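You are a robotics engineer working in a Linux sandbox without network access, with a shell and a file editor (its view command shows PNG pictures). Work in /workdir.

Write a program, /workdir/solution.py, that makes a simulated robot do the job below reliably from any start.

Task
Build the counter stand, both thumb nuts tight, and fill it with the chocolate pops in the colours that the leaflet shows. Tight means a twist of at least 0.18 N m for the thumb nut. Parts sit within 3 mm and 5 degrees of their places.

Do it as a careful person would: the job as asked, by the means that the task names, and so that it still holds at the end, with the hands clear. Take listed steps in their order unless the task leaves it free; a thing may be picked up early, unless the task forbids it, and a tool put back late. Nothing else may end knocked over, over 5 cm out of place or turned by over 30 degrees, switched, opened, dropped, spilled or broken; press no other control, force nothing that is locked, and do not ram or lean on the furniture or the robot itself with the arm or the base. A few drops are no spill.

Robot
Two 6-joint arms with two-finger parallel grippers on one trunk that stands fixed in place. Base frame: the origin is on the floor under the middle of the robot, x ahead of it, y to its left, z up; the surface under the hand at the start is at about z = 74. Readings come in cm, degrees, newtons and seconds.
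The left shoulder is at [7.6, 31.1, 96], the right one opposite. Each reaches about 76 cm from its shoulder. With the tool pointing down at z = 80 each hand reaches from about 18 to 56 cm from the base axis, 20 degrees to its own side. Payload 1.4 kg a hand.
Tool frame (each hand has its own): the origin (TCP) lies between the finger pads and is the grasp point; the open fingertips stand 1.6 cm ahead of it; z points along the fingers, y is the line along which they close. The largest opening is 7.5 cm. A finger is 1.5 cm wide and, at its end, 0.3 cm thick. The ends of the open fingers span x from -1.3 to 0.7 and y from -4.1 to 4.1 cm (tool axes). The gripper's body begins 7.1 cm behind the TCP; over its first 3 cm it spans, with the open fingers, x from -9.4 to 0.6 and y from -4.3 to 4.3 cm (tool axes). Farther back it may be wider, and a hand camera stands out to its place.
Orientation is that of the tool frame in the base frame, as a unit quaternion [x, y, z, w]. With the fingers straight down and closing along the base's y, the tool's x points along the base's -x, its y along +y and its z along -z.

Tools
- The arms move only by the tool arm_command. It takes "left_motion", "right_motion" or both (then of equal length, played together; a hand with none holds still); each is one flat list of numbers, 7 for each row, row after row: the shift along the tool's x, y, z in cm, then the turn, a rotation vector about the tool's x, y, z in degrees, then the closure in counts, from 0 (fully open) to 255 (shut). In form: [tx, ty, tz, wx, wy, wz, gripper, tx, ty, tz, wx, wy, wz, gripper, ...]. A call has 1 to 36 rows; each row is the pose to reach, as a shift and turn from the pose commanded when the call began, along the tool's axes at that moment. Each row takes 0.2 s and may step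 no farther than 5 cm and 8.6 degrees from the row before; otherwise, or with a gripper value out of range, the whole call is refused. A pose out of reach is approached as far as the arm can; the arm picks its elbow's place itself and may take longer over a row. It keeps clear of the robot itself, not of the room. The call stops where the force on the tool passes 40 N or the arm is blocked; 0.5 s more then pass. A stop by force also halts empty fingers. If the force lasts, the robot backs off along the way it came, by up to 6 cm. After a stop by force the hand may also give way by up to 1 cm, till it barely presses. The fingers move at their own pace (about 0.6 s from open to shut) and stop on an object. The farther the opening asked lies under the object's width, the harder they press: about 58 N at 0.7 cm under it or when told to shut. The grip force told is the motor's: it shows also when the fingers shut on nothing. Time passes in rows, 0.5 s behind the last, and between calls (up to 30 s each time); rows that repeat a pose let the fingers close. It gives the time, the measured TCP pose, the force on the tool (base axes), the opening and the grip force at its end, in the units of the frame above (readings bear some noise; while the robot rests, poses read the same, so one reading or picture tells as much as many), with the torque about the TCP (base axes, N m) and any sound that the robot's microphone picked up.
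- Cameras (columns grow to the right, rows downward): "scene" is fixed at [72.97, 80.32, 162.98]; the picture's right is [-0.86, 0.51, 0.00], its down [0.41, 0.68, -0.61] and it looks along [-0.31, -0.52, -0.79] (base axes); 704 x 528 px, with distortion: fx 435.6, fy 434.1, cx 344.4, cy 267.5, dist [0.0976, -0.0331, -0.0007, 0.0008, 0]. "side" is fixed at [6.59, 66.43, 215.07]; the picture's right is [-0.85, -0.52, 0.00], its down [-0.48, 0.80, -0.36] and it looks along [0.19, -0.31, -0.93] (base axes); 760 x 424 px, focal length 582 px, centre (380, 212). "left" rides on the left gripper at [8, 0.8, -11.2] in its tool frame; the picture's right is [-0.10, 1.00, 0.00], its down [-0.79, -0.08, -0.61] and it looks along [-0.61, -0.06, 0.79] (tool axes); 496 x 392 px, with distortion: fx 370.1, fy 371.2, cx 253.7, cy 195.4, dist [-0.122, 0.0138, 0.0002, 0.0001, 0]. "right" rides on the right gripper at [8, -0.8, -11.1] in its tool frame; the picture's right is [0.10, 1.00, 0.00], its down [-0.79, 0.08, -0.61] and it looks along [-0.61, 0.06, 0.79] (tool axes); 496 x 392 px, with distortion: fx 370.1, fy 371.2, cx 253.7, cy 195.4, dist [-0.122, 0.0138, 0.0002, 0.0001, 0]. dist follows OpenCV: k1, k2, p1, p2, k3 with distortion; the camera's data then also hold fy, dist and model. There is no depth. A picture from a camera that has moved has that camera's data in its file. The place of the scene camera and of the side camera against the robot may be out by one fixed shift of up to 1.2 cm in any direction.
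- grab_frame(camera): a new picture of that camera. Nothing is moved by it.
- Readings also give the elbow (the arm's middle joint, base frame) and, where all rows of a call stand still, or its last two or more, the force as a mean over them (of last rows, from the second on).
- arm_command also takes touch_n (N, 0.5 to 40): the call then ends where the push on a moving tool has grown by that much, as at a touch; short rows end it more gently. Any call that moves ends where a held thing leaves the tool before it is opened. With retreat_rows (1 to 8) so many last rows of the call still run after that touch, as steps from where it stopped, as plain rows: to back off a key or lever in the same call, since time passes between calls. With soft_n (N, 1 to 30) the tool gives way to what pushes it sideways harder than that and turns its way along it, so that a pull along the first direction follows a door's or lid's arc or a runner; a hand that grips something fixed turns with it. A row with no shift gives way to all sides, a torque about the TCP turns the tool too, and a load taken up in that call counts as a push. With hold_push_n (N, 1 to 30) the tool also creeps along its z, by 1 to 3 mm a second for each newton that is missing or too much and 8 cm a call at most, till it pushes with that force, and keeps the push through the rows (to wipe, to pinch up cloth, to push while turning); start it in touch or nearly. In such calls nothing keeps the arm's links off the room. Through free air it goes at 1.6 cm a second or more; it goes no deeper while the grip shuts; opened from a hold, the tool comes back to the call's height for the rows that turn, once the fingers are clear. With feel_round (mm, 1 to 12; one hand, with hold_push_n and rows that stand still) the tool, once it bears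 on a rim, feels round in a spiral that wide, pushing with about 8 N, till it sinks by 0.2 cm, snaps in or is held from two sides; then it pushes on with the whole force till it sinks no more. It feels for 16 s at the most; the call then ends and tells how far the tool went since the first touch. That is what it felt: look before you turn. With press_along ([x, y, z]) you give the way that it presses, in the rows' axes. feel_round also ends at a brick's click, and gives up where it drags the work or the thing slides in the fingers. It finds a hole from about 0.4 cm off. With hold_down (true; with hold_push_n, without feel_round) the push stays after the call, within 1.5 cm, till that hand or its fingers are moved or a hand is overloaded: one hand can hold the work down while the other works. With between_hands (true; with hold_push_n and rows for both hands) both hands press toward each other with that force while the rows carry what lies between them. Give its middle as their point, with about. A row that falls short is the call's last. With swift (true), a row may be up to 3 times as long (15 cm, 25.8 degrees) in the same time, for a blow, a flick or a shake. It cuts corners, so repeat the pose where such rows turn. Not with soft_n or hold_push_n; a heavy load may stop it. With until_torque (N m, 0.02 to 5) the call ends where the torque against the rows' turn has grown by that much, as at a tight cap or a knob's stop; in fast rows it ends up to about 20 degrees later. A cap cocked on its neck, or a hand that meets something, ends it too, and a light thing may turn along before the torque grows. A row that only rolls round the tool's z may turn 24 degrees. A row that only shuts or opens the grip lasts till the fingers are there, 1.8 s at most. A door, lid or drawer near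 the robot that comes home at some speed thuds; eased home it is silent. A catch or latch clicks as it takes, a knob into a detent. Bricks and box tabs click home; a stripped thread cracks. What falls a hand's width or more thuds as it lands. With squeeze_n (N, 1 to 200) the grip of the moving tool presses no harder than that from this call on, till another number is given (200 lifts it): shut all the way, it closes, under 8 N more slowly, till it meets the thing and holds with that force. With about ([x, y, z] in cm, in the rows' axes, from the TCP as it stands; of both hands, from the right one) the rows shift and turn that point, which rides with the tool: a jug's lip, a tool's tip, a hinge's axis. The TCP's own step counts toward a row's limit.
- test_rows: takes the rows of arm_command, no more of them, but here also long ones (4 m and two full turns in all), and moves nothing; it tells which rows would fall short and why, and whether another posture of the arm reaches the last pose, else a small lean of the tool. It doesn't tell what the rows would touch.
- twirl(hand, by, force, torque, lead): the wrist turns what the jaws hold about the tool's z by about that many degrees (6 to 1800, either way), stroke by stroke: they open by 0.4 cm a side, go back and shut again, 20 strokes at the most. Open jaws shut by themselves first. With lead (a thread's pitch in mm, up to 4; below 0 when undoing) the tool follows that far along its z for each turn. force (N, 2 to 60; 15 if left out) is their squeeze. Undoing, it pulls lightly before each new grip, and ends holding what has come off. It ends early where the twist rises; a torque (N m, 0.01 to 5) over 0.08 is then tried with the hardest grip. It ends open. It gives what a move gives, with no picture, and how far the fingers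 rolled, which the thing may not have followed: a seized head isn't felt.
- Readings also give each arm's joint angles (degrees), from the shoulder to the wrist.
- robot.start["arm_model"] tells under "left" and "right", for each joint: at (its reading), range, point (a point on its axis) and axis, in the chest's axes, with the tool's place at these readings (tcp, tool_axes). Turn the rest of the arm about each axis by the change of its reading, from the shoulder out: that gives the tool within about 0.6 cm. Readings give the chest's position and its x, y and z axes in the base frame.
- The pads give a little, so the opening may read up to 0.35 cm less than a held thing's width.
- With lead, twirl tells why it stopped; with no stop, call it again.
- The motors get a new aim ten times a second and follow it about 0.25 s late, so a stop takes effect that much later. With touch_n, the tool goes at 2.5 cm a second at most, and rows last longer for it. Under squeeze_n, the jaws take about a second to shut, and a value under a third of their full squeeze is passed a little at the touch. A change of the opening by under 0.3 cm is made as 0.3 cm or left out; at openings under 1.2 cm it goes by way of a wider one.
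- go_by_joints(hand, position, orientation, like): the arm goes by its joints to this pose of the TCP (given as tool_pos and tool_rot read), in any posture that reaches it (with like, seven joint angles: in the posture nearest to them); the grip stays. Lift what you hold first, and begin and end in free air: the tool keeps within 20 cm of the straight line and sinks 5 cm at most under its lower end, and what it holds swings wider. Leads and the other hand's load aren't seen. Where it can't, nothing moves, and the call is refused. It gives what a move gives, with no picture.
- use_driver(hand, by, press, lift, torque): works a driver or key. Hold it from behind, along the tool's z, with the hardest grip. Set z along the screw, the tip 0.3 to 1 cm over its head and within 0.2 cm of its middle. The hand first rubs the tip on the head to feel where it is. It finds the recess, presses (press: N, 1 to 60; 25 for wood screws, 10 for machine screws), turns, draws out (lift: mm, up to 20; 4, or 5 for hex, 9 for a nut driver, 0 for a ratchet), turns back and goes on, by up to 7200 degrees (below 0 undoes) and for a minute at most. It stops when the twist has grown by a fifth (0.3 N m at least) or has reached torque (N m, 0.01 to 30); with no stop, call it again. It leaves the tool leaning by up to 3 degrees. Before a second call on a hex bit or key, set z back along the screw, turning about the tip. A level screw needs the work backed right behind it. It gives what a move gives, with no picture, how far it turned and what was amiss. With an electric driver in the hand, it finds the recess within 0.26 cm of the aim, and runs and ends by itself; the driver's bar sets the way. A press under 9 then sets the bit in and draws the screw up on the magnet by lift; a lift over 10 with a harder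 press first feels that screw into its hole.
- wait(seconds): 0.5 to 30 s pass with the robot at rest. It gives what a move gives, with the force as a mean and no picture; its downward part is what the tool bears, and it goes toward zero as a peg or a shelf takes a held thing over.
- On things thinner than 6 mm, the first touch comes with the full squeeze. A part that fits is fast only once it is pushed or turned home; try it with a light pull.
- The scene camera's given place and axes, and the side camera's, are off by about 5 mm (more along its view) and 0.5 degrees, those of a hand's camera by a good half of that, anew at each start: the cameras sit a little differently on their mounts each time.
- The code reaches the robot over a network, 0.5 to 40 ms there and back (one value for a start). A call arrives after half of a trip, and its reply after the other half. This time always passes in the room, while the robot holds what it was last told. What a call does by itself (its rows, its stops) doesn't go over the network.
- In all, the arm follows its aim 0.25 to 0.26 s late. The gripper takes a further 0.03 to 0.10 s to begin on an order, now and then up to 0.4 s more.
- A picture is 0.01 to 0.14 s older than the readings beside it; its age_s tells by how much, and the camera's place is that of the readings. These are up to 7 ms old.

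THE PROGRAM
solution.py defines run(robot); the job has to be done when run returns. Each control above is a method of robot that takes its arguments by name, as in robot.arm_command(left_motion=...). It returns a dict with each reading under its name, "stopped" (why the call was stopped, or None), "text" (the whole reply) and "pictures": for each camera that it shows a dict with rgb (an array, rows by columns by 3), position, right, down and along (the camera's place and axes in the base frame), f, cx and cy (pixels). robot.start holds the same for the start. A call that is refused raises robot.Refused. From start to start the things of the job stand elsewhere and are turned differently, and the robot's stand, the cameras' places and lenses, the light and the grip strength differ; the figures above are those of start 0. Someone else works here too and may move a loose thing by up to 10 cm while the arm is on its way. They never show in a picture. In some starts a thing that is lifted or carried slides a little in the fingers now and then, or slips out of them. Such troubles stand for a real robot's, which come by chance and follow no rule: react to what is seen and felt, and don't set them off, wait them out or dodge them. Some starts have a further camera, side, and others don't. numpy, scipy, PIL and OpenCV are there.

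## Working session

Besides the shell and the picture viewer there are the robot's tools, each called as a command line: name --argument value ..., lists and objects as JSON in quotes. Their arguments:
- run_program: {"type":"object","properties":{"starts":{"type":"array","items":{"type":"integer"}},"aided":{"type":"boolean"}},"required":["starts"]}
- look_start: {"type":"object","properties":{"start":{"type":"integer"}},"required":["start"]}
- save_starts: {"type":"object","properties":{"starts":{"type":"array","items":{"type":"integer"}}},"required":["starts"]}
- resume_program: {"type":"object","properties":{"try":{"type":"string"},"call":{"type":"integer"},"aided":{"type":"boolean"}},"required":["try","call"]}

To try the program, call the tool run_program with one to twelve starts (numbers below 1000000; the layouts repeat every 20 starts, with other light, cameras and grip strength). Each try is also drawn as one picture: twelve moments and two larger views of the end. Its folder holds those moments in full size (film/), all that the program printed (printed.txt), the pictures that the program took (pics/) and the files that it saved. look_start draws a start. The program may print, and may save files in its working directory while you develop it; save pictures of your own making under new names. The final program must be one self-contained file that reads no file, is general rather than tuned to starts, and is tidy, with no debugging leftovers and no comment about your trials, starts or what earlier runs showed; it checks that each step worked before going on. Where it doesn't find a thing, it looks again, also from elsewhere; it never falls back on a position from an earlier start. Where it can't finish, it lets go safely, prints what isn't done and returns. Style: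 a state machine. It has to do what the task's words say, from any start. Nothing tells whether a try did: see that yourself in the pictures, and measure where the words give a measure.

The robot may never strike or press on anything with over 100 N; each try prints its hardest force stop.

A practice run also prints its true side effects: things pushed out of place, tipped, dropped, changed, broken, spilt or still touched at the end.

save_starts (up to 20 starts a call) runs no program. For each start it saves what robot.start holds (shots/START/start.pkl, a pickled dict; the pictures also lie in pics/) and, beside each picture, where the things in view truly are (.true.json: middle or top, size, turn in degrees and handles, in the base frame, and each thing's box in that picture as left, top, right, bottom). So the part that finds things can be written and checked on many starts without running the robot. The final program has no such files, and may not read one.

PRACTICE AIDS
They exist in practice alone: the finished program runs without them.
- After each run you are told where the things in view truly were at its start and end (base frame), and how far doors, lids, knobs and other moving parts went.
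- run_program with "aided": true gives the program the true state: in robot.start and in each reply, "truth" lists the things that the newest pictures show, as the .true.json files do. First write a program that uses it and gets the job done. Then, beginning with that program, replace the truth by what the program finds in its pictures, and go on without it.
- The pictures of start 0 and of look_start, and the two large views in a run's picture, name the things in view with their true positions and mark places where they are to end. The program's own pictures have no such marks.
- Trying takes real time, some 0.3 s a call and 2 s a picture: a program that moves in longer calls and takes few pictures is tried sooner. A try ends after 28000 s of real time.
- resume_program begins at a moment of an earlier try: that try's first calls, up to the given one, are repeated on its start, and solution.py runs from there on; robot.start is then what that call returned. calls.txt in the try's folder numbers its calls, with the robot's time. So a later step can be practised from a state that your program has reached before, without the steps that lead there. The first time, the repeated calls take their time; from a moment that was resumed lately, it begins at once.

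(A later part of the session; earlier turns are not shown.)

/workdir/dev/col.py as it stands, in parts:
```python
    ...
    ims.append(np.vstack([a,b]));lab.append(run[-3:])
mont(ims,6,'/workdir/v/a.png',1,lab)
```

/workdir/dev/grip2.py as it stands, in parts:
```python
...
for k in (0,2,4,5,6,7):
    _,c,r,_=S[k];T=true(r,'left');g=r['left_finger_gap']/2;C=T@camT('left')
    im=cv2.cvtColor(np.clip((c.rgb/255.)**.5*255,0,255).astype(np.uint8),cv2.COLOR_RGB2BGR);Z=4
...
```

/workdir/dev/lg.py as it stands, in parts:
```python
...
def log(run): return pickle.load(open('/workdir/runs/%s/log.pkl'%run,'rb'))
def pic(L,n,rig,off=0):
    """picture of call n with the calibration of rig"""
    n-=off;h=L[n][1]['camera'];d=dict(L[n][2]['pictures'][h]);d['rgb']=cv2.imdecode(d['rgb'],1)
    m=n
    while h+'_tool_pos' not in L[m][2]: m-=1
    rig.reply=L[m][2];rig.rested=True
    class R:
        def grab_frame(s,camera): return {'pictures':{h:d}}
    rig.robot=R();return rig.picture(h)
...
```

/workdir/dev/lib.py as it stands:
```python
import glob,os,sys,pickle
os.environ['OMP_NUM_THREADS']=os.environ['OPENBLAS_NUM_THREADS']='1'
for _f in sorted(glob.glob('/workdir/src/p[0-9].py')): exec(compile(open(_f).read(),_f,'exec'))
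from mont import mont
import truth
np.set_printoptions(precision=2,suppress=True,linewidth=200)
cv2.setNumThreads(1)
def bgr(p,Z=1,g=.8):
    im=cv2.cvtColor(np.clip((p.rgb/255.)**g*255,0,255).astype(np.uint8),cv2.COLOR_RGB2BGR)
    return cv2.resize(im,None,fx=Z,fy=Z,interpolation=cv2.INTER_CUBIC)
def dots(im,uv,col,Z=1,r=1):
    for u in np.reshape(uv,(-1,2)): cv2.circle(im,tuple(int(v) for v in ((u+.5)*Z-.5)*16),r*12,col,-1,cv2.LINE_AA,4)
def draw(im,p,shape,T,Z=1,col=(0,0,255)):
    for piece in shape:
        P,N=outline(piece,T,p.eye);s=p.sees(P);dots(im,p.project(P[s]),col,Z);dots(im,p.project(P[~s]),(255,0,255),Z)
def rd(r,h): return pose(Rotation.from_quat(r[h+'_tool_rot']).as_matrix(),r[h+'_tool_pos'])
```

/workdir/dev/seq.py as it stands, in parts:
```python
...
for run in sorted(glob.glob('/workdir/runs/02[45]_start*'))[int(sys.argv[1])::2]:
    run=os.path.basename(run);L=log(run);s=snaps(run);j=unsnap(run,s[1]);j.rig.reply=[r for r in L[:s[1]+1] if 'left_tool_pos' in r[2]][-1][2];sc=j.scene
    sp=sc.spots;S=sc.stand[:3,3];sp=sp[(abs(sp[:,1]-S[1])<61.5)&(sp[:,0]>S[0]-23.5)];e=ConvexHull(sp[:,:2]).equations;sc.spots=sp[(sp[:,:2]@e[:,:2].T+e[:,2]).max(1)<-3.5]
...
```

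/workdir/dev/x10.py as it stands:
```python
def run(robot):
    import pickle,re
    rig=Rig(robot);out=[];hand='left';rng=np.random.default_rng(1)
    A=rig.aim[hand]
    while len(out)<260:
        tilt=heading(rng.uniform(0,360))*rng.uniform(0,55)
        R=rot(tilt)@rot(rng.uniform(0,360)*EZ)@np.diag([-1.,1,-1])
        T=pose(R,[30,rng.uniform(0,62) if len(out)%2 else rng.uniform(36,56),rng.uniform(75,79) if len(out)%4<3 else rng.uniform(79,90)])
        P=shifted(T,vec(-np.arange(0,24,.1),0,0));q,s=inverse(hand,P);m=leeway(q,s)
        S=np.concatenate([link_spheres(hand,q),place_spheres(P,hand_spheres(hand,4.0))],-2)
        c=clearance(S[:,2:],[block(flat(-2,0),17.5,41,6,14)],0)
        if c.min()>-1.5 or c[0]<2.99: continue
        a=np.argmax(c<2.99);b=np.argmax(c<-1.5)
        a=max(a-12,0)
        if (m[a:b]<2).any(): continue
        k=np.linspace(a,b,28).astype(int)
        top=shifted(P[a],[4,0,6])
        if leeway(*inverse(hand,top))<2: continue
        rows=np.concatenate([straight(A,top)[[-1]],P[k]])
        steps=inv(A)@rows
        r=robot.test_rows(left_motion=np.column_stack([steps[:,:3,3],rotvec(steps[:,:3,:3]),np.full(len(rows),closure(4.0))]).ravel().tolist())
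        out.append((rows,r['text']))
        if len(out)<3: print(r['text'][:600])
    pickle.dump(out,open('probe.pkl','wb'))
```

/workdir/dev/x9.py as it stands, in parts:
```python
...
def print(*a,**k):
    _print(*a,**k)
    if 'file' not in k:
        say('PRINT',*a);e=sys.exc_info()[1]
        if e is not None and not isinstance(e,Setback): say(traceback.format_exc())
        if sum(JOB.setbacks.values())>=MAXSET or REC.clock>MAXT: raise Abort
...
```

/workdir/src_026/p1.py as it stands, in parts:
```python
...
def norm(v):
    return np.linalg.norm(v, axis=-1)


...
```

run_program --starts '[228,231,234,238,221,224,248,220,225,226,230,237]' --aided true

```text
start 228: the program ran to its end; ended at 2062 s after 1276 calls; force stops 0; side effects: none; picture: runs/032_start228/film.png
truly, at the start (base frame, cm): stand base middle [50.0, 16.2, 78.7], turned -97.0 degrees; stand shelf middle [34.5, 15.7, 76.6], turned -97.0 degrees; wooden pillar middle [37.9, 33.4, 76.5], turned -137.0 degrees; wooden pillar middle [65.2, 10.4, 76.5], turned -57.0 degrees; milk chocolate pop middle [52.0, 59.7, 74.9], turned 119.0 degrees; white chocolate pop middle [62.6, -2.0, 74.9], turned 174.0 degrees; ruby chocolate pop middle [37.9, -5.7, 74.9], turned -14.0 degrees; milk chocolate pop middle [65.1, 46.0, 74.9], turned -99.0 degrees; white chocolate pop middle [41.6, 60.9, 74.9], turned 17.0 degrees; ruby chocolate pop middle [30.4, -9.1, 74.9], turned -22.0 degrees; milk chocolate pop middle [54.2, 53.9, 74.9], turned 86.0 degrees; white chocolate pop middle [36.1, 33.9, 77.7], turned 97.0 degrees; ruby chocolate pop middle [45.7, -35.3, 74.9], turned -174.0 degrees; thumb nut middle [74.4, 54.2, 74.8], turned -153.0 degrees; thumb nut middle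 [67.2, -17.0, 74.8], turned -141.0 degrees; drying block middle [45.9, 44.3, 75.3], turned -85.0 degrees
truly, at the end (base frame, cm): stand base middle [49.8, 16.0, 78.7], turned -97.0 degrees; stand shelf middle [53.9, 15.4, 82.6], turned 83.0 degrees; wooden pillar middle [52.4, 3.1, 78.7], turned 101.0 degrees; wooden pillar middle [55.5, 27.9, 78.7], turned -12.0 degrees; milk chocolate pop middle [46.6, 27.1, 80.6], turned 140.0 degrees; white chocolate pop middle [44.4, 5.6, 80.7], turned 147.0 degrees; ruby chocolate pop middle [54.8, 23.1, 86.6], turned 6.0 degrees; milk chocolate pop middle [54.4, 17.8, 86.6], turned 3.0 degrees; white chocolate pop middle [53.2, 12.5, 86.6], turned -3.0 degrees; ruby chocolate pop middle [52.7, 7.7, 86.6], turned -164.0 degrees; milk chocolate pop middle [44.6, 11.3, 80.6], turned 169.0 degrees; white chocolate pop middle [46.5, 22.2, 80.6], turned -140.0 degrees; ruby chocolate pop middle [45.3, 16.4, 80.6], turned 103.0 degrees; thumb nut middle [55.5, 27.9, 83.0], turned -147.0 degrees; thumb nut middle [52.4, 3.1, 83.0], turned -134.0 degrees; drying block middle [45.5, 44.1, 75.3], turned -85.0 degrees
The stand is built and filled.

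start 231: the program ran to its end; ended at 1782 s after 1110 calls; force stops 0; side effects: none; picture: runs/032_start231/film.png
truly, at the start (base frame, cm): stand base middle [37.8, 32.0, 78.7], turned 90.0 degrees; stand shelf middle [25.6, 36.5, 76.6], turned -89.0 degrees; wooden pillar middle [54.4, 49.3, 76.5], turned 22.0 degrees; wooden pillar middle [53.3, -8.0, 76.5], turned 9.0 degrees; milk chocolate pop middle [68.9, 56.9, 74.9], turned -149.0 degrees; white chocolate pop middle [20.9, 13.5, 74.7], turned 92.0 degrees; ruby chocolate pop middle [52.1, 22.0, 74.9], turned 69.0 degrees; milk chocolate pop middle [54.8, 37.3, 74.9], turned -54.0 degrees; white chocolate pop middle [57.5, 72.5, 74.9], turned -173.0 degrees; ruby chocolate pop middle [40.8, -4.5, 74.9], turned -88.0 degrees; milk chocolate pop middle [23.8, 58.7, 74.9], turned 50.0 degrees; white chocolate pop middle [46.5, 78.0, 74.9], turned -135.0 degrees; ruby chocolate pop middle [53.5, 8.5, 74.9], turned -107.0 degrees; thumb nut middle [66.1, 67.6, 74.8], turned 139.0 degrees; thumb nut middle [24.2, -9.9, 74.8], turned -50.0 degrees; shelf rest middle [25.6, 36.5, 74.6], turned -89.0 degrees
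truly, at the end (base frame, cm): stand base middle [38.1, 31.9, 78.7], turned 90.0 degrees; stand shelf middle [33.9, 31.9, 82.6], turned -90.0 degrees; wooden pillar middle [34.0, 19.4, 78.7], turned 20.0 degrees; wooden pillar middle [33.8, 44.5, 78.7], turned 140.0 degrees; milk chocolate pop middle [42.2, 37.3, 80.7], turned -133.0 degrees; white chocolate pop middle [33.9, 34.9, 86.6], turned 138.0 degrees; ruby chocolate pop middle [33.6, 23.9, 86.6], turned 32.0 degrees; milk chocolate pop middle [42.4, 20.8, 80.7], turned 6.0 degrees; white chocolate pop middle [42.3, 26.9, 80.7], turned -146.0 degrees; ruby chocolate pop middle [34.1, 40.2, 86.6], turned 41.0 degrees; milk chocolate pop middle [34.2, 28.9, 86.6], turned 25.0 degrees; white chocolate pop middle [42.2, 42.4, 80.6], turned -141.0 degrees; ruby chocolate pop middle [42.3, 31.8, 80.7], turned -32.0 degrees; thumb nut middle [33.8, 44.4, 83.0], turned 172.0 degrees; thumb nut middle [34.0, 19.4, 83.0], turned -29.0 degrees; shelf rest middle [25.6, 36.5, 74.6], turned -89.0 degrees
The stand is built and filled.

start 234: the program ran to its end; ended at 1965 s after 1192 calls; force stops 0; side effects: none; picture: runs/032_start234/film.png
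truly, at the start (base frame, cm): stand base middle [49.0, 25.0, 78.7], turned -90.0 degrees; stand shelf middle [37.1, 23.2, 76.6], turned -87.0 degrees; wooden pillar middle [59.1, 16.7, 76.5], turned 66.0 degrees; wooden pillar middle [50.9, 3.0, 76.5], turned 19.0 degrees; milk chocolate pop middle [46.6, 48.3, 74.9], turned 101.0 degrees; white chocolate pop middle [40.1, -20.9, 74.9], turned 111.0 degrees; ruby chocolate pop middle [51.4, -19.5, 74.9], turned 60.0 degrees; milk chocolate pop middle [63.5, 27.2, 74.9], turned -172.0 degrees; white chocolate pop middle [33.8, 44.5, 74.9], turned 121.0 degrees; ruby chocolate pop middle [47.7, -13.0, 74.9], turned -110.0 degrees; milk chocolate pop middle [76.2, 48.7, 74.9], turned 52.0 degrees; white chocolate pop middle [66.2, 44.5, 74.9], turned -177.0 degrees; ruby chocolate pop middle [68.0, -15.5, 74.9], turned -65.0 degrees; thumb nut middle [48.0, 71.1, 74.8], turned 69.0 degrees; thumb nut middle [44.0, 4.9, 74.8], turned 173.0 degrees; drying block middle [48.3, -6.3, 75.3], turned -93.0 degrees
truly, at the end (base frame, cm): stand base middle [48.7, 25.1, 78.7], turned -90.0 degrees; stand shelf middle [52.9, 25.2, 82.6], turned 89.0 degrees; wooden pillar middle [52.8, 12.5, 78.7], turned 66.0 degrees; wooden pillar middle [53.0, 37.6, 78.7], turned 60.0 degrees; milk chocolate pop middle [44.8, 19.9, 80.6], turned 114.0 degrees; white chocolate pop middle [44.8, 14.2, 80.6], turned 105.0 degrees; ruby chocolate pop middle [53.2, 32.9, 86.6], turned 22.0 degrees; milk chocolate pop middle [52.7, 28.2, 86.6], turned 166.0 degrees; white chocolate pop middle [52.9, 22.1, 86.6], turned 56.0 degrees; ruby chocolate pop middle [52.4, 17.1, 86.6], turned -2.0 degrees; milk chocolate pop middle [44.5, 35.6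, 80.7], turned -132.0 degrees; white chocolate pop middle [44.6, 30.9, 80.6], turned 158.0 degrees; ruby chocolate pop middle [44.8, 24.9, 80.7], turned 100.0 degrees; thumb nut middle [52.8, 12.6, 83.0], turned -21.0 degrees; thumb nut middle [53.0, 37.6, 83.0], turned -145.0 degrees; drying block middle [46.5, 57.5, 75.3], turned -90.0 degrees
pick: no free way for the left arm
The stand is built and filled.

start 238: the program ran to its end; ended at 1681 s after 1079 calls; force stops 0; side effects: none; picture: runs/032_start238/film.png
truly, at the start (base frame, cm): stand base middle [43.8, 16.5, 78.7], turned -89.0 degrees; stand shelf middle [30.6, 16.1, 76.6], turned -90.0 degrees; wooden pillar middle [55.1, 24.5, 76.5], turned 5.0 degrees; wooden pillar middle [34.9, -31.5, 76.5], turned 142.0 degrees; milk chocolate pop middle [58.0, 35.7, 74.9], turned 45.0 degrees; white chocolate pop middle [62.2, -2.0, 74.9], turned -54.0 degrees; ruby chocolate pop middle [31.7, -5.1, 74.9], turned -128.0 degrees; milk chocolate pop middle [32.1, 38.6, 74.9], turned -119.0 degrees; white chocolate pop middle [63.9, 43.7, 74.9], turned -177.0 degrees; ruby chocolate pop middle [53.7, -28.3, 74.9], turned 134.0 degrees; milk chocolate pop middle [32.0, 55.5, 74.9], turned 106.0 degrees; white chocolate pop middle [43.1, 58.8, 74.9], turned 134.0 degrees; ruby chocolate pop middle [46.5, -5.0, 74.9], turned -5.0 degrees; thumb nut middle [45.6, 36.8, 74.8], turned -130.0 degrees; thumb nut middle [48.5, -3.5, 74.8], turned 94.0 degrees; drying block middle [41.5, -17.5, 75.3], turned -90.0 degrees
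truly, at the end (base frame, cm): stand base middle [43.5, 16.6, 78.7], turned -89.0 degrees; stand shelf middle [47.7, 16.7, 82.6], turned -89.0 degrees; wooden pillar middle [47.6, 29.2, 78.7], turned 25.0 degrees; wooden pillar middle [47.9, 4.1, 78.7], turned -116.0 degrees; milk chocolate pop middle [39.5, 27.5, 80.6], turned 1.0 degrees; white chocolate pop middle [47.5, 13.7, 86.6], turned -21.0 degrees; ruby chocolate pop middle [47.5, 8.4, 86.6], turned -18.0 degrees; milk chocolate pop middle [47.6, 19.0, 86.6], turned 14.0 degrees; white chocolate pop middle [39.5, 6.1, 80.6], turned 151.0 degrees; ruby chocolate pop middle [39.7, 16.5, 80.6], turned 99.0 degrees; milk chocolate pop middle [39.4, 10.7, 80.6], turned 14.0 degrees; white chocolate pop middle [38.9, 22.0, 80.7], turned -20.0 degrees; ruby chocolate pop middle [47.5, 25.2, 86.6], turned 96.0 degrees; thumb nut middle [47.6, 29.1, 83.0], turned -148.0 degrees; thumb nut middle [47.9, 4.1, 83.0], turned 66.0 degrees; drying block middle [41.5, 47.5, 75.3], turned -90.0 degrees
The stand is built and filled.

start 221: the program ran to its end; ended at 2029 s after 1300 calls; force stops 0; side effects: none; picture: runs/032_start221/film.png
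truly, at the start (base frame, cm): stand base middle [48.9, 12.3, 78.7], turned -87.0 degrees; stand shelf middle [34.6, 11.4, 76.6], turned -92.0 degrees; wooden pillar middle [63.1, 26.2, 76.5], turned 59.0 degrees; wooden pillar middle [43.1, -32.2, 76.5], turned 123.0 degrees; milk chocolate pop middle [31.3, 43.5, 74.9], turned -176.0 degrees; white chocolate pop middle [56.8, -11.0, 74.9], turned 146.0 degrees; ruby chocolate pop middle [33.7, -29.8, 74.9], turned -129.0 degrees; milk chocolate pop middle [58.7, 54.9, 74.9], turned -31.0 degrees; white chocolate pop middle [34.9, 31.8, 74.9], turned -109.0 degrees; ruby chocolate pop middle [35.8, -12.4, 74.9], turned 76.0 degrees; milk chocolate pop middle [61.1, 35.0, 74.9], turned -80.0 degrees; white chocolate pop middle [63.3, 13.1, 74.9], turned -41.0 degrees; ruby chocolate pop middle [63.3, -1.4, 74.9], turned -70.0 degrees; thumb nut middle [41.1, 54.9, 74.8], turned -143.0 degrees; thumb nut middle [45.4, -9.3, 74.8], turned 123.0 degrees; drying block middle [46.5, 42.5, 75.3], turned -90.0 degrees
truly, at the end (base frame, cm): stand base middle [49.1, 12.1, 78.7], turned -88.0 degrees; stand shelf middle [53.3, 12.2, 82.6], turned -88.0 degrees; wooden pillar middle [52.9, 24.7, 78.7], turned 51.0 degrees; wooden pillar middle [53.8, -0.2, 78.7], turned -144.0 degrees; milk chocolate pop middle [44.8, 22.6, 80.7], turned 57.0 degrees; white chocolate pop middle [44.4, 17.2, 80.7], turned 132.0 degrees; ruby chocolate pop middle [53.1, 19.9, 86.6], turned 25.0 degrees; milk chocolate pop middle [52.9, 14.6, 86.6], turned 7.0 degrees; white chocolate pop middle [53.2, 9.1, 86.6], turned -21.0 degrees; ruby chocolate pop middle [53.2, 4.1, 86.6], turned 141.0 degrees; milk chocolate pop middle [45.3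, 6.4, 80.7], turned 115.0 degrees; white chocolate pop middle [45.3, 0.8, 80.6], turned 134.0 degrees; ruby chocolate pop middle [45.0, 11.6, 80.6], turned 81.0 degrees; thumb nut middle [52.8, 24.7, 83.0], turned 151.0 degrees; thumb nut middle [53.8, -0.2, 83.0], turned 146.0 degrees; drying block middle [46.5, 42.5, 75.3], turned -90.0 degrees
put: the milk did not go in
The stand is built and filled.

start 224: the program ran to its end; ended at 1561 s after 995 calls; force stops 0; side effects: none; picture: runs/032_start224/film.png
truly, at the start (base frame, cm): stand base middle [44.0, 10.0, 78.7], turned -90.0 degrees; stand shelf middle [31.5, 6.8, 76.6], turned -92.0 degrees; wooden pillar middle [62.1, 9.4, 76.5], turned 128.0 degrees; wooden pillar middle [60.8, -4.7, 76.5], turned 40.0 degrees; milk chocolate pop middle [41.5, 32.7, 74.9], turned 114.0 degrees; white chocolate pop middle [52.1, -32.4, 74.9], turned -60.0 degrees; ruby chocolate pop middle [55.4, 3.5, 74.9], turned -177.0 degrees; milk chocolate pop middle [42.5, 41.4, 76.5], turned 177.0 degrees; white chocolate pop middle [28.8, 35.5, 74.9], turned 99.0 degrees; ruby chocolate pop middle [49.5, -12.2, 74.9], turned -149.0 degrees; milk chocolate pop middle [29.2, 28.5, 74.9], turned -142.0 degrees; white chocolate pop middle [59.2, 20.0, 74.9], turned 155.0 degrees; ruby chocolate pop middle [35.0, -12.1, 74.9], turned 83.0 degrees; thumb nut middle [53.9, 28.8, 74.8], turned -28.0 degrees; thumb nut middle [39.2, -38.1, 74.8], turned -151.0 degrees; shelf rest middle [31.5, 6.8, 74.6], turned -92.0 degrees
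truly, at the end (base frame, cm): stand base middle [44.1, 10.0, 78.7], turned -91.0 degrees; stand shelf middle [48.4, 9.8, 82.6], turned -90.0 degrees; wooden pillar middle [48.5, 22.5, 78.7], turned -180.0 degrees; wooden pillar middle [48.2, -2.5, 78.7], turned 46.0 degrees; milk chocolate pop middle [40.1, 20.6, 80.7], turned 27.0 degrees; white chocolate pop middle [48.6, 6.8, 86.6], turned 58.0 degrees; ruby chocolate pop middle [48.2, 2.1, 86.6], turned -15.0 degrees; milk chocolate pop middle [48.7, 12.8, 86.6], turned 94.0 degrees; white chocolate pop middle [40.3, 15.5, 80.6], turned 103.0 degrees; ruby chocolate pop middle [40.2, 10.0, 80.7], turned 136.0 degrees; milk chocolate pop middle [40.1, 4.3, 80.6], turned 87.0 degrees; white chocolate pop middle [39.8, -1.2, 80.6], turned 126.0 degrees; ruby chocolate pop middle [48.8, 17.8, 86.6], turned 103.0 degrees; thumb nut middle [48.5, 22.4, 83.0], turned -74.0 degrees; thumb nut middle [48.2, -2.6, 83.0], turned -69.0 degrees; drying block middle [47.1, 47.0, 75.3], turned -103.0 degrees
The stand is built and filled.

start 248: the program ran to its end; ended at 2292 s after 1420 calls; force stops 0; side effects: none; picture: runs/032_start248/film.png
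truly, at the start (base frame, cm): stand base middle [50.0, 16.2, 78.7], turned -97.0 degrees; stand shelf middle [34.5, 15.7, 76.6], turned -97.0 degrees; wooden pillar middle [37.9, 33.4, 76.5], turned -137.0 degrees; wooden pillar middle [65.2, 10.4, 76.5], turned -57.0 degrees; milk chocolate pop middle [52.0, 59.7, 74.9], turned 119.0 degrees; white chocolate pop middle [62.6, -2.0, 74.9], turned 174.0 degrees; ruby chocolate pop middle [37.9, -5.7, 74.9], turned -14.0 degrees; milk chocolate pop middle [65.1, 46.0, 74.9], turned -99.0 degrees; white chocolate pop middle [41.6, 60.9, 74.9], turned 17.0 degrees; ruby chocolate pop middle [30.4, -9.1, 74.9], turned -22.0 degrees; milk chocolate pop middle [54.2, 53.9, 74.9], turned 86.0 degrees; white chocolate pop middle [36.1, 33.9, 77.7], turned 97.0 degrees; ruby chocolate pop middle [45.7, -35.3, 74.9], turned -174.0 degrees; thumb nut middle [74.4, 54.2, 74.8], turned -153.0 degrees; thumb nut middle [67.2, -17.0, 74.8], turned -141.0 degrees; drying block middle [46.5, -17.5, 75.3], turned -90.0 degrees
truly, at the end (base frame, cm): stand base middle [49.8, 16.4, 78.7], turned -97.0 degrees; stand shelf middle [54.0, 15.9, 82.6], turned 83.0 degrees; wooden pillar middle [52.3, 3.4, 78.7], turned -148.0 degrees; wooden pillar middle [55.6, 28.3, 78.7], turned -12.0 degrees; milk chocolate pop middle [44.5, 11.7, 80.6], turned 168.0 degrees; white chocolate pop middle [44.0, 6.5, 80.6], turned 154.0 degrees; ruby chocolate pop middle [54.9, 24.3, 86.6], turned 15.0 degrees; milk chocolate pop middle [54.7, 18.5, 86.6], turned -47.0 degrees; white chocolate pop middle [53.5, 12.9, 86.6], turned -1.0 degrees; ruby chocolate pop middle [52.7, 8.2, 86.6], turned -165.0 degrees; milk chocolate pop middle [47.2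, 28.0, 80.6], turned -139.0 degrees; white chocolate pop middle [46.2, 22.6, 80.7], turned -130.0 degrees; ruby chocolate pop middle [45.6, 17.3, 80.6], turned 162.0 degrees; thumb nut middle [52.3, 3.4, 83.0], turned 126.0 degrees; thumb nut middle [55.6, 28.2, 83.0], turned -52.0 degrees; drying block middle [45.9, 44.3, 75.3], turned -85.0 degrees
put: stopped in row 28 (left hand): the held thing left the tool
The stand is built and filled.

start 220: the program ran to its end; ended at 1633 s after 1008 calls; force stops 0; side effects: none; picture: runs/032_start220/film.png
truly, at the start (base frame, cm): stand base middle [44.3, 21.6, 78.7], turned -89.0 degrees; stand shelf middle [31.0, 20.0, 76.6], turned -90.0 degrees; wooden pillar middle [40.0, 44.7, 76.5], turned -98.0 degrees; wooden pillar middle [49.5, 1.6, 76.5], turned 83.0 degrees; milk chocolate pop middle [26.1, 38.2, 74.9], turned 176.0 degrees; white chocolate pop middle [57.2, 2.5, 74.9], turned -149.0 degrees; ruby chocolate pop middle [27.7, -1.5, 74.9], turned 34.0 degrees; milk chocolate pop middle [44.9, 68.0, 74.9], turned 52.0 degrees; white chocolate pop middle [32.0, 63.6, 74.9], turned 128.0 degrees; ruby chocolate pop middle [41.8, -21.9, 77.2], turned 38.0 degrees; milk chocolate pop middle [26.6, 47.0, 74.9], turned -122.0 degrees; white chocolate pop middle [54.8, 48.4, 74.9], turned 152.0 degrees; ruby chocolate pop middle [48.0, -23.7, 74.9], turned -79.0 degrees; thumb nut middle [63.6, 51.2, 74.8], turned -52.0 degrees; thumb nut middle [44.0, 0.0, 74.8], turned 163.0 degrees; drying block middle [38.7, -16.8, 75.3], turned -95.0 degrees
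truly, at the end (base frame, cm): stand base middle [43.9, 21.7, 78.7], turned -92.0 degrees; stand shelf middle [48.1, 21.7, 82.6], turned -92.0 degrees; wooden pillar middle [48.6, 34.1, 78.7], turned -106.0 degrees; wooden pillar middle [47.8, 9.1, 78.7], turned 91.0 degrees; milk chocolate pop middle [40.4, 32.5, 80.6], turned 54.0 degrees; white chocolate pop middle [47.7, 18.8, 86.6], turned -9.0 degrees; ruby chocolate pop middle [48.6, 29.4, 86.6], turned 56.0 degrees; milk chocolate pop middle [48.0, 24.1, 86.6], turned 7.0 degrees; white chocolate pop middle [39.4, 11.0, 80.7], turned 97.0 degrees; ruby chocolate pop middle [47.9, 13.2, 86.6], turned -159.0 degrees; milk chocolate pop middle [39.8, 16.5, 80.7], turned 105.0 degrees; white chocolate pop middle [39.9, 27.6, 80.6], turned 7.0 degrees; ruby chocolate pop middle [39.5, 22.2, 80.6], turned 166.0 degrees; thumb nut middle [47.7, 9.1, 83.0], turned -143.0 degrees; thumb nut middle [48.5, 34.1, 83.0], turned 172.0 degrees; drying block middle [41.5, 52.5, 75.3], turned -90.0 degrees
The stand is built and filled.

start 225: the program ran to its end; ended at 1904 s after 1130 calls; force stops 0; side effects: none; picture: runs/032_start225/film.png
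truly, at the start (base frame, cm): stand base middle [44.0, 40.0, 78.7], turned -90.0 degrees; stand shelf middle [28.5, 28.2, 76.4], turned -89.0 degrees; wooden pillar middle [56.1, 41.0, 76.5], turned 168.0 degrees; wooden pillar middle [54.0, 28.3, 76.5], turned 164.0 degrees; milk chocolate pop middle [58.4, 55.9, 74.9], turned -69.0 degrees; white chocolate pop middle [26.6, 9.2, 74.9], turned 10.0 degrees; ruby chocolate pop middle [29.9, -2.6, 74.9], turned 138.0 degrees; milk chocolate pop middle [35.7, 61.3, 74.9], turned -62.0 degrees; white chocolate pop middle [26.1, 75.5, 74.9], turned 160.0 degrees; ruby chocolate pop middle [45.9, -7.7, 74.9], turned 36.0 degrees; milk chocolate pop middle [26.4, 64.8, 74.9], turned -22.0 degrees; white chocolate pop middle [30.9, 86.6, 74.9], turned 93.0 degrees; ruby chocolate pop middle [59.2, 25.3, 74.9], turned -2.0 degrees; thumb nut middle [46.7, 86.2, 74.8], turned 7.0 degrees; thumb nut middle [40.8, 16.2, 74.8], turned 82.0 degrees; drying block middle [41.5, 7.5, 75.3], turned -90.0 degrees
truly, at the end (base frame, cm): stand base middle [43.8, 39.9, 78.7], turned -91.0 degrees; stand shelf middle [48.0, 39.8, 82.6], turned 89.0 degrees; wooden pillar middle [47.8, 27.3, 78.7], turned 156.0 degrees; wooden pillar middle [48.2, 52.3, 78.7], turned -170.0 degrees; milk chocolate pop middle [39.3, 34.3, 80.6], turned 168.0 degrees; white chocolate pop middle [47.6, 37.1, 86.6], turned 61.0 degrees; ruby chocolate pop middle [47.9, 48.1, 86.6], turned -170.0 degrees; milk chocolate pop middle [39.9, 50.5, 80.7], turned 42.0 degrees; white chocolate pop middle [39.7, 45.7, 80.6], turned -135.0 degrees; ruby chocolate pop middle [39.3, 40.1, 80.7], turned -172.0 degrees; milk chocolate pop middle [47.7, 42.6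, 86.6], turned -175.0 degrees; white chocolate pop middle [39.8, 29.1, 80.6], turned 101.0 degrees; ruby chocolate pop middle [48.2, 31.9, 86.6], turned 111.0 degrees; thumb nut middle [47.8, 27.3, 83.0], turned -94.0 degrees; thumb nut middle [48.2, 52.3, 83.0], turned 63.0 degrees; plain end wall middle [30.3, -65.5, 76.9], turned -90.0 degrees
The stand is built and filled.

start 226: the program ran to its end; ended at 1482 s after 903 calls; force stops 0; side effects: pop nut on the floor; picture: runs/032_start226/film.png
truly, at the start (base frame, cm): stand base middle [48.0, 29.3, 78.7], turned -90.0 degrees; stand shelf middle [34.9, 26.0, 76.6], turned -84.0 degrees; wooden pillar middle [58.9, 37.8, 76.5], turned 8.0 degrees; wooden pillar middle [45.6, -23.9, 76.5], turned -63.0 degrees; milk chocolate pop middle [59.7, 30.8, 74.9], turned 15.0 degrees; white chocolate pop middle [63.7, 1.2, 74.9], turned 7.0 degrees; ruby chocolate pop middle [62.5, 14.9, 74.9], turned -58.0 degrees; milk chocolate pop middle [40.8, 47.9, 76.2], turned -150.0 degrees; white chocolate pop middle [46.0, 73.3, 74.9], turned 9.0 degrees; ruby chocolate pop middle [38.6, -1.1, 74.9], turned -101.0 degrees; milk chocolate pop middle [72.4, 54.3, 74.9], turned 9.0 degrees; white chocolate pop middle [66.5, 53.9, 74.9], turned -140.0 degrees; ruby chocolate pop middle [48.3, -15.7, 74.9], turned -88.0 degrees; thumb nut middle [29.4, 48.7, 74.8], turned 9.0 degrees; thumb nut middle [47.5, 7.1, 74.8], turned -116.0 degrees; drying block middle [46.5, -7.5, 75.3], turned -90.0 degrees
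truly, at the end (base frame, cm): stand base middle [47.9, 29.3, 78.7], turned -89.0 degrees; stand shelf middle [52.1, 29.4, 82.6], turned -90.0 degrees; wooden pillar middle [52.1, 41.9, 78.7], turned 6.0 degrees; wooden pillar middle [52.3, 16.9, 78.7], turned 28.0 degrees; milk chocolate pop middle [59.7, 30.8, 74.9], turned 15.0 degrees; white chocolate pop middle [37.6, -22.2, 74.9], turned -115.0 degrees; ruby chocolate pop middle [62.5, 14.9, 74.9], turned -58.0 degrees; milk chocolate pop middle [40.8, 47.9, 76.2], turned -150.0 degrees; white chocolate pop middle [46.0, 73.3, 74.9], turned 9.0 degrees; ruby chocolate pop middle [38.6, -1.1, 74.9], turned -101.0 degrees; milk chocolate pop middle [43.9, 6.7, 74.9], turned -103.0 degrees; white chocolate pop middle [66.4, 54.0, 74.9], turned -141.0 degrees; ruby chocolate pop middle [48.3, -15.7, 74.9], turned -88.0 degrees; thumb nut middle [-22.2, 34.0, 0.8], turned 82.0 degrees; thumb nut middle [52.0, 41.8, 83.0], turned -92.0 degrees; drying block middle [46.5, 57.5, 75.3], turned -90.0 degrees
pick: the nut left the hand
choose: no nut was found
choose: no nut was found
choose: no nut was found
choose: no nut was found
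choose: no nut was found
choose: no nut was found
choose: no nut was found
Not done: nut at y = -12 cm, ruby at y = -8 cm, ruby at y = +8 cm, white at y = -3 cm, milk at y = +3 cm, white at y = -11 cm, milk at y = +11 cm, milk at y = -5 cm, white at y = +5 cm, ruby at y = +0 cm

start 230: the program ran to its end; ended at 1833 s after 1167 calls; force stops 0; side effects: none; picture: runs/032_start230/film.png
truly, at the start (base frame, cm): stand base middle [50.3, 7.6, 78.7], turned -89.0 degrees; stand shelf middle [37.9, 11.1, 76.6], turned -91.0 degrees; wooden pillar middle [62.5, 34.8, 76.5], turned -145.0 degrees; wooden pillar middle [40.5, -32.8, 76.5], turned 156.0 degrees; milk chocolate pop middle [62.6, 20.0, 74.9], turned 171.0 degrees; white chocolate pop middle [32.0, -8.6, 74.9], turned 120.0 degrees; ruby chocolate pop middle [31.7, -14.6, 74.8], turned 104.0 degrees; milk chocolate pop middle [34.8, 33.0, 74.9], turned -134.0 degrees; white chocolate pop middle [71.5, 43.2, 74.9], turned -122.0 degrees; ruby chocolate pop middle [64.2, 4.7, 74.9], turned -123.0 degrees; milk chocolate pop middle [50.2, 51.7, 75.0], turned -178.0 degrees; white chocolate pop middle [52.0, 30.4, 74.9], turned 33.0 degrees; ruby chocolate pop middle [30.6, -27.3, 74.7], turned 47.0 degrees; thumb nut middle [37.3, 51.1, 74.8], turned 108.0 degrees; thumb nut middle [58.3, -13.0, 74.8], turned 12.0 degrees; drying block middle [46.5, -22.5, 75.3], turned -90.0 degrees
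truly, at the end (base frame, cm): stand base middle [50.0, 7.7, 78.7], turned -90.0 degrees; stand shelf middle [54.1, 7.6, 82.6], turned -90.0 degrees; wooden pillar middle [54.1, 20.1, 78.7], turned -157.0 degrees; wooden pillar middle [54.2, -4.8, 78.7], turned 144.0 degrees; milk chocolate pop middle [46.2, 2.2, 80.6], turned 137.0 degrees; white chocolate pop middle [54.1, 5.3, 86.6], turned 138.0 degrees; ruby chocolate pop middle [45.9, 7.8, 80.7], turned 105.0 degrees; milk chocolate pop middle [45.6, 18.1, 80.7], turned -1.0 degrees; white chocolate pop middle [45.6, -3.0, 80.6], turned 131.0 degrees; ruby chocolate pop middle [53.9, -0.7, 86.6], turned -5.0 degrees; milk chocolate pop middle [53.8, 10.6, 86.6], turned 161.0 degrees; white chocolate pop middle [45.6, 12.8, 80.7], turned -1.0 degrees; ruby chocolate pop middle [54.0, 15.3, 86.6], turned 86.0 degrees; thumb nut middle [54.1, 20.2, 83.0], turned 32.0 degrees; thumb nut middle [54.3, -4.8, 83.0], turned 1.0 degrees; drying block middle [46.5, 42.5, 75.3], turned -90.0 degrees
The stand is built and filled.

start 237: the program ran to its end; ended at 2934 s after 1760 calls; force stops 0; side effects: none; picture: runs/032_start237/film.png
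truly, at the start (base frame, cm): stand base middle [48.7, 13.5, 78.7], turned -91.0 degrees; stand shelf middle [36.4, 13.3, 76.6], turned -88.0 degrees; wooden pillar middle [49.1, 32.3, 76.5], turned -18.0 degrees; wooden pillar middle [47.4, -34.2, 76.5], turned 33.0 degrees; milk chocolate pop middle [57.9, 34.9, 74.9], turned -25.0 degrees; white chocolate pop middle [42.9, -23.7, 76.5], turned -10.0 degrees; ruby chocolate pop middle [61.9, 2.9, 74.9], turned -70.0 degrees; milk chocolate pop middle [77.8, 37.1, 74.9], turned -42.0 degrees; white chocolate pop middle [67.2, 40.4, 74.9], turned 161.0 degrees; ruby chocolate pop middle [57.7, -32.0, 74.9], turned 134.0 degrees; milk chocolate pop middle [52.2, 61.3, 74.9], turned -118.0 degrees; white chocolate pop middle [37.6, 39.4, 74.9], turned -111.0 degrees; ruby chocolate pop middle [46.7, -24.7, 74.9], turned 69.0 degrees; thumb nut middle [37.0, 32.0, 74.8], turned 119.0 degrees; thumb nut middle [40.0, -5.7, 74.8], turned -99.0 degrees; drying block middle [46.5, 47.5, 75.3], turned -90.0 degrees
truly, at the end (base frame, cm): stand base middle [48.8, 13.5, 78.7], turned -91.0 degrees; stand shelf middle [53.1, 13.4, 82.6], turned -91.0 degrees; wooden pillar middle [53.4, 25.9, 78.7], turned -22.0 degrees; wooden pillar middle [52.8, 1.0, 78.7], turned 7.0 degrees; milk chocolate pop middle [44.6, 8.1, 80.7], turned 2.0 degrees; white chocolate pop middle [52.8, 10.4, 86.6], turned 92.0 degrees; ruby chocolate pop middle [53.2, 5.0, 86.6], turned 58.0 degrees; milk chocolate pop middle [78.0, 37.0, 74.9], turned -30.0 degrees; white chocolate pop middle [45.0, 18.9, 80.7], turned 66.0 degrees; ruby chocolate pop middle [44.5, 13.7, 80.7], turned 116.0 degrees; milk chocolate pop middle [53.0, 16.2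, 86.7], turned 158.0 degrees; white chocolate pop middle [44.3, 2.6, 80.7], turned 4.0 degrees; ruby chocolate pop middle [53.5, 21.2, 86.6], turned 101.0 degrees; thumb nut middle [53.3, 25.9, 83.0], turned 31.0 degrees; thumb nut middle [52.7, 0.9, 83.0], turned -70.0 degrees
pick: the fingers did not close on the milk
drag: the milk lies otherwise than planned for
drag: the milk lies otherwise than planned for
choose: no milk can be taken
choose: no milk can be taken
choose: no milk can be taken
choose: no milk can be taken
choose: no milk can be taken
Not done: milk at y = +11 cm
```

```bash
cd /workdir; f=runs/032_start226/dbg.txt; n=$(grep -m1 "left the hand" $f | sed 's/^\[\([0-9]*\).*/\1/'); awk -F'[[ ]' -v a=$((n-14)) -v b=$((n+3)) '$2>=a && $2<=b' $f | grep -v ' cam ' | cut -c1-190; echo; grep -E "STATE|PLAN|PRINT" runs/032_start237/dbg.txt | grep -E -A1 "drag|PRINT|relay|survey" | cut -c1-150 | head -60
```

```text
[363 607s]   slide left aim-now [ 0.15  0.05 -0.26  0.01 -0.01  0.24] at [50.87 41.63 84.51] F [ 0. -1. -0.]
[364 608s]   gap left (3.9,) 3.93 0.00
[364 608s]  WIND True left 220 tilt 0
[365 610s]   slide left aim-now [ 0.03 -0.41  0.1   0.18  0.23  0.48] at [50.63 41.4  87.45] F [-0.  0. -2.]
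[367 611s]  refit nut [-0.08 -0.2   0.06  0.04 -0.01  0.04] 0.64
[367 611s]  NUT -0.13 (array([ 4.32, 12.43,  9.  ]), 0, -92.0)
[367 611s] STATE pick ('nut', 4.2, -12.5)
[367 611s] PLAN nut [28.18 48.66 74.8 ] left 35.73  w 2.80 tilt 14 14
[368 612s]   gap left (np.float64(4.1), 3) 3.93 0.10
[371 617s]  refit nut [ 0.29  0.45  1.75 -0.11  0.21  0.11] 0.70
[373 620s]   slide left aim-now [0.04 0.07 0.06 0.04 0.05 0.07] at [28.09 48.66 76.04] F [ 1.  1. -0.]
[374 621s]   gap left (0, 40) 2.72 35.30
[375 623s]   slide left aim-now [ 0.28 -0.58 -0.41  0.31  0.28  0.46] at [27.74 48.4  78.57] F [ 0.  0. -0.]
[376 624s] TEXT ['heard: thud, thud, thud']
[377 624s] PRINT pick: the nut left the hand
[377 624s] STATE recover ('nut', 4.2, -12.5)
[378 625s]   gap left (0.8,) 0.81 0.00
[379 627s]   slide left aim-now [ 0.62 -0.55 -0.45  0.22  0.2   0.31] at [28.09 47.5  82.47] F [-0. -0. -1.]
[380 628s]   gap left (0.4, 3) 0.49 0.00

[46 74s] STATE survey None
[103 173s] STATE pick ('pillar', 4.2, 12.5)
[103 173s] PLAN ruby [59.82  1.79 75.5 ] right 46.42 relay w 3.00 tilt 43 37
[116 204s] STATE set_down ('pillar', 4.2, 12.5)
--
[969 1548s] PLAN white [68.92 43.   75.5 ] left 43.45 relay w 3.00 tilt 45 11
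[979 1564s] STATE set_down ('white', -4.2, 5.4)
--
[1043 1660s] PLAN milk [76.7  34.87 75.5 ] left 39.65 relay w 3.00 tilt 58 50
[1053 1683s] PRINT pick: the fingers did not close on the milk
[1053 1683s] STATE recover ('milk', -4.2, 10.8)
[1060 1697s] STATE survey ('milk', -4.2, 10.8)
[1116 1793s] STATE drag ('milk', -4.2, 10.8)
[1116 1793s] PLAN drag milk [77.49 34.23 75.5 ] [-6.09  1.1   0.  ] tilt 72
[1119 1809s] PRINT drag: the milk lies otherwise than planned for
[1119 1809s] STATE drag ('milk', -4.2, 10.8)
[1119 1809s] PLAN drag milk [77.96 34.61 75.5 ] [-5.84  0.53  0.  ] tilt 71
[1131 1834s] STATE survey ('milk', -4.2, 10.8)
[1186 1921s] STATE drag ('milk', -4.2, 10.8)
[1186 1921s] PLAN drag milk [77.48 34.29 75.5 ] [-5.77  0.51  0.  ] tilt 69
[1189 1932s] PRINT drag: the milk lies otherwise than planned for
[1189 1932s] STATE drag ('milk', -4.2, 10.8)
[1189 1932s] PLAN drag milk [77.83 34.71 75.5 ] [-5.83  0.89  0.  ] tilt 71
[1201 1961s] STATE survey ('milk', -4.2, 10.8)
[1256 2054s] STATE drag ('milk', -4.2, 10.8)
[1256 2054s] PLAN drag milk [77.64 34.54 75.5 ] [-5.85  0.42  0.  ] tilt 68
[1270 2093s] STATE survey ('milk', -4.2, 10.8)
[1345 2206s] STATE drag ('milk', -4.2, 10.8)
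[1345 2206s] PLAN drag milk [77.41 34.18 75.5 ] [-5.87 -0.28  0.  ] tilt 71
[1359 2249s] STATE survey ('milk', -4.2, 10.8)
[1410 2328s] PRINT choose: no milk can be taken
[1410 2328s] STATE recover ('milk', -4.2, 10.8)
[1414 2345s] STATE survey ('milk', -4.2, 10.8)
[1466 2417s] PRINT choose: no milk can be taken
[1466 2417s] STATE recover ('milk', -4.2, 10.8)
[1469 2433s] STATE survey ('milk', -4.2, 10.8)
[1534 2542s] PRINT choose: no milk can be taken
[1534 2542s] STATE recover ('milk', -4.2, 10.8)
[1538 2556s] STATE survey ('milk', -4.2, 10.8)
[1631 2693s] PRINT choose: no milk can be taken
[1631 2693s] STATE recover ('milk', -4.2, 10.8)
[1635 2712s] STATE survey ('milk', -4.2, 10.8)
[1692 2797s] PRINT choose: no milk can be taken
[1692 2797s] STATE recover ('milk', -4.2, 10.8)
[1697 2814s] STATE survey ('milk', -4.2, 10.8)
[1752 2904s] STATE check ('milk', -4.2, 10.8)
--
[1760 2934s] PRINT Not done: milk at y = +11 cm
```

```bash
cd /workdir/dev; cat > tmp.py <<'EOF'
from lg import *
L=log('032_start226')
for n in range(371,379):
    r=L[n][2];print(n,L[n][0],r.get('clock'),r.get('left_finger_gap'),r.get('left_gripper_force'),r.get('left_tool_pos'),[(t['centre'],t['tilt']) for t in r.get('truth') or [] if 'nut' in t['name']],len(L[n][1].get('left_motion',[]))//7)
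ims=[cv2.imdecode(L[n][2]['pictures']['left']['rgb'],1)[...,::-1] for n in(371,377) if L[n][0]=='grab_frame']
cv2.imwrite('/workdir/v/a.png',np.hstack(ims))
# all slips: where the thing ended, relative to where it was
import re
for f in sorted(glob.glob('/workdir/runs/0*/dbg.txt')):
    T=open(f).read().splitlines()
    for i,l in enumerate(T):
        if 'PRINT' in l and 'left the' in l:
            n=int(l[1:].split()[0]);run=f.split('/')[3];st=[x for x in T[:i] if 'PLAN' in x][-1].split()[3]
            try: L=log(run)
            except Exception: continue
            if len(L)<=n: continue
            h='left' if 'left hand' in l or ' left ' in [x for x in T[:i] if 'PLAN' in x][-1] else 'right'
            r=[x for x in L[:n+1] if 'left_tool_pos' in x[2]][-1][2];tp=np.array(r[h+'_tool_pos'])
            before={tuple(t['centre']) for x in L[:n-1] for t in x[2].get('truth') or [] if st in t['name']}
            after=[t for x in L[n+1:n+70] for t in x[2].get('truth') or [] if st in t['name'] and min([norm(np.subtract(t['centre'],b)) for b in before] or [9])>1]
            print(run,n,st,'tool',tp,'ended',after and (np.array(after[-1]['centre']),after[-1]['tilt'],'%.0f cm'%norm((after[-1]['centre']-tp)[:2])))
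EOF
python tmp.py
```

```text
371 grab_frame None None None None [([29.4, 48.7, 74.8], 0), ([52.0, 41.8, 83.0], 0)] 0
372 arm_command 618.8 3.93 0.0 [29.03, 50.02, 76.64] [([29.4, 48.7, 74.8], 0), ([52.0, 41.8, 83.0], 0)] 8
373 arm_command 619.7 3.93 0.1 [28.88, 49.88, 76.35] [([29.4, 48.7, 74.8], 0), ([52.0, 41.8, 83.0], 0)] 2
374 arm_command 620.9 2.72 35.3 [28.84, 49.9, 76.34] [([29.3, 48.8, 74.8], 0), ([52.0, 41.8, 83.0], 0)] 1
375 arm_command 622.8 2.79 0.1 [28.54, 49.6, 78.88] [([28.4, 48.4, 74.8], 35), ([52.0, 41.8, 83.0], 0)] 7
376 wait 623.8 0.0 45.5 [28.73, 49.75, 79.2] [([-20.0, 48.5, 4.1], 84), ([52.0, 41.8, 83.0], 0)] 0
377 grab_frame None None None None [([-19.9, 48.2, 5.6], 81), ([52.0, 41.8, 83.0], 0)] 0
378 arm_command 624.8 0.81 0.0 [28.73, 49.76, 79.21] [([-22.2, 34.0, 0.8], 0), ([52.0, 41.8, 83.0], 0)] 1
018_start121 893 milk tool [44.07 23.4  83.22] ended (array([54.4,  9.9, 77. ]), 78, '17 cm')
022_start148 632 nut tool [67.23 52.38 79.22] ended (array([52.7,  3.5, 87.1]), 4, '51 cm')
022_start148 1328 milk tool [49.43 58.68 84.72] ended []
022_start151 113 pillar tool [35.14 19.99 90.39] ended (array([53. , -8.4, 78.8]), 1, '34 cm')
022_start151 461 nut tool [62.8  61.52 83.07] ended (array([63. , 62.5, 74.8]), 0, '1 cm')
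022_start151 881 ruby tool [46.59 -2.57 88.39] ended (array([45.2, -3.1, 75. ]), 80, '1 cm')
022_start151 1135 ruby tool [ 44.89  17.53 111.22] ended (array([50.6, 15.2, 74.9]), 80, '6 cm')
022_start157 1197 milk tool [50.57 27.13 91.92] ended (array([47.8, 15.6, 86.6]), 6, '12 cm')
022_start158 159 pillar tool [44.25 16.79 89.49] ended (array([47. , -1.7, 79.6]), 2, '19 cm')
024_start166 680 milk tool [60.46 27.65 80.18] ended []
024_start166 1146 white tool [34.44 68.38 83.98] ended (array([33.1, 73.7, 74.9]), 80, '5 cm')
025_start182 560 nut tool [56.95 -3.83 78.93] ended (array([55.2,  7.8, 87.2]), 1, '12 cm')
025_start183 681 white tool [34.39 13.43 87.13] ended (array([46.4, 26.2, 91.2]), 5, '18 cm')
025_start183 1055 white tool [58.43 42.52 91.62] ended (array([57.4, 42.2, 74.9]), 80, '1 cm')
025_start188 947 milk tool [60.02 43.47 94.19] ended (array([63.1, 46.4, 74.9]), 80, '4 cm')
025_start190 212 shelf tool [37.83 10.95 79.59] ended (array([37.4, 11.5, 78.8]), 0, '1 cm')
025_start194 853 ruby tool [ 31.68 -29.31  80.3 ] ended []
025_start194 1135 milk tool [31.26 -0.73 79.5 ] ended (array([45.4, 35.5, 85.3]), 2, '39 cm')
026_start201 195 shelf tool [42.91 11.72 85.37] ended (array([39.8, 11.3, 75.4]), 0, '3 cm')
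026_start202 236 pillar tool [ 50.53 -22.81  86.55] ended (array([55.2,  8. , 88.7]), 1, '31 cm')
032_start226 377 nut tool [28.73 49.75 79.2 ] ended (array([-22.2,  34. ,   0.8]), 0, '53 cm')
032_start248 1240 milk tool [ 45.94   2.96 108.9 ] ended (array([46.9, 27.4, 84.9]), 2, '24 cm')
```

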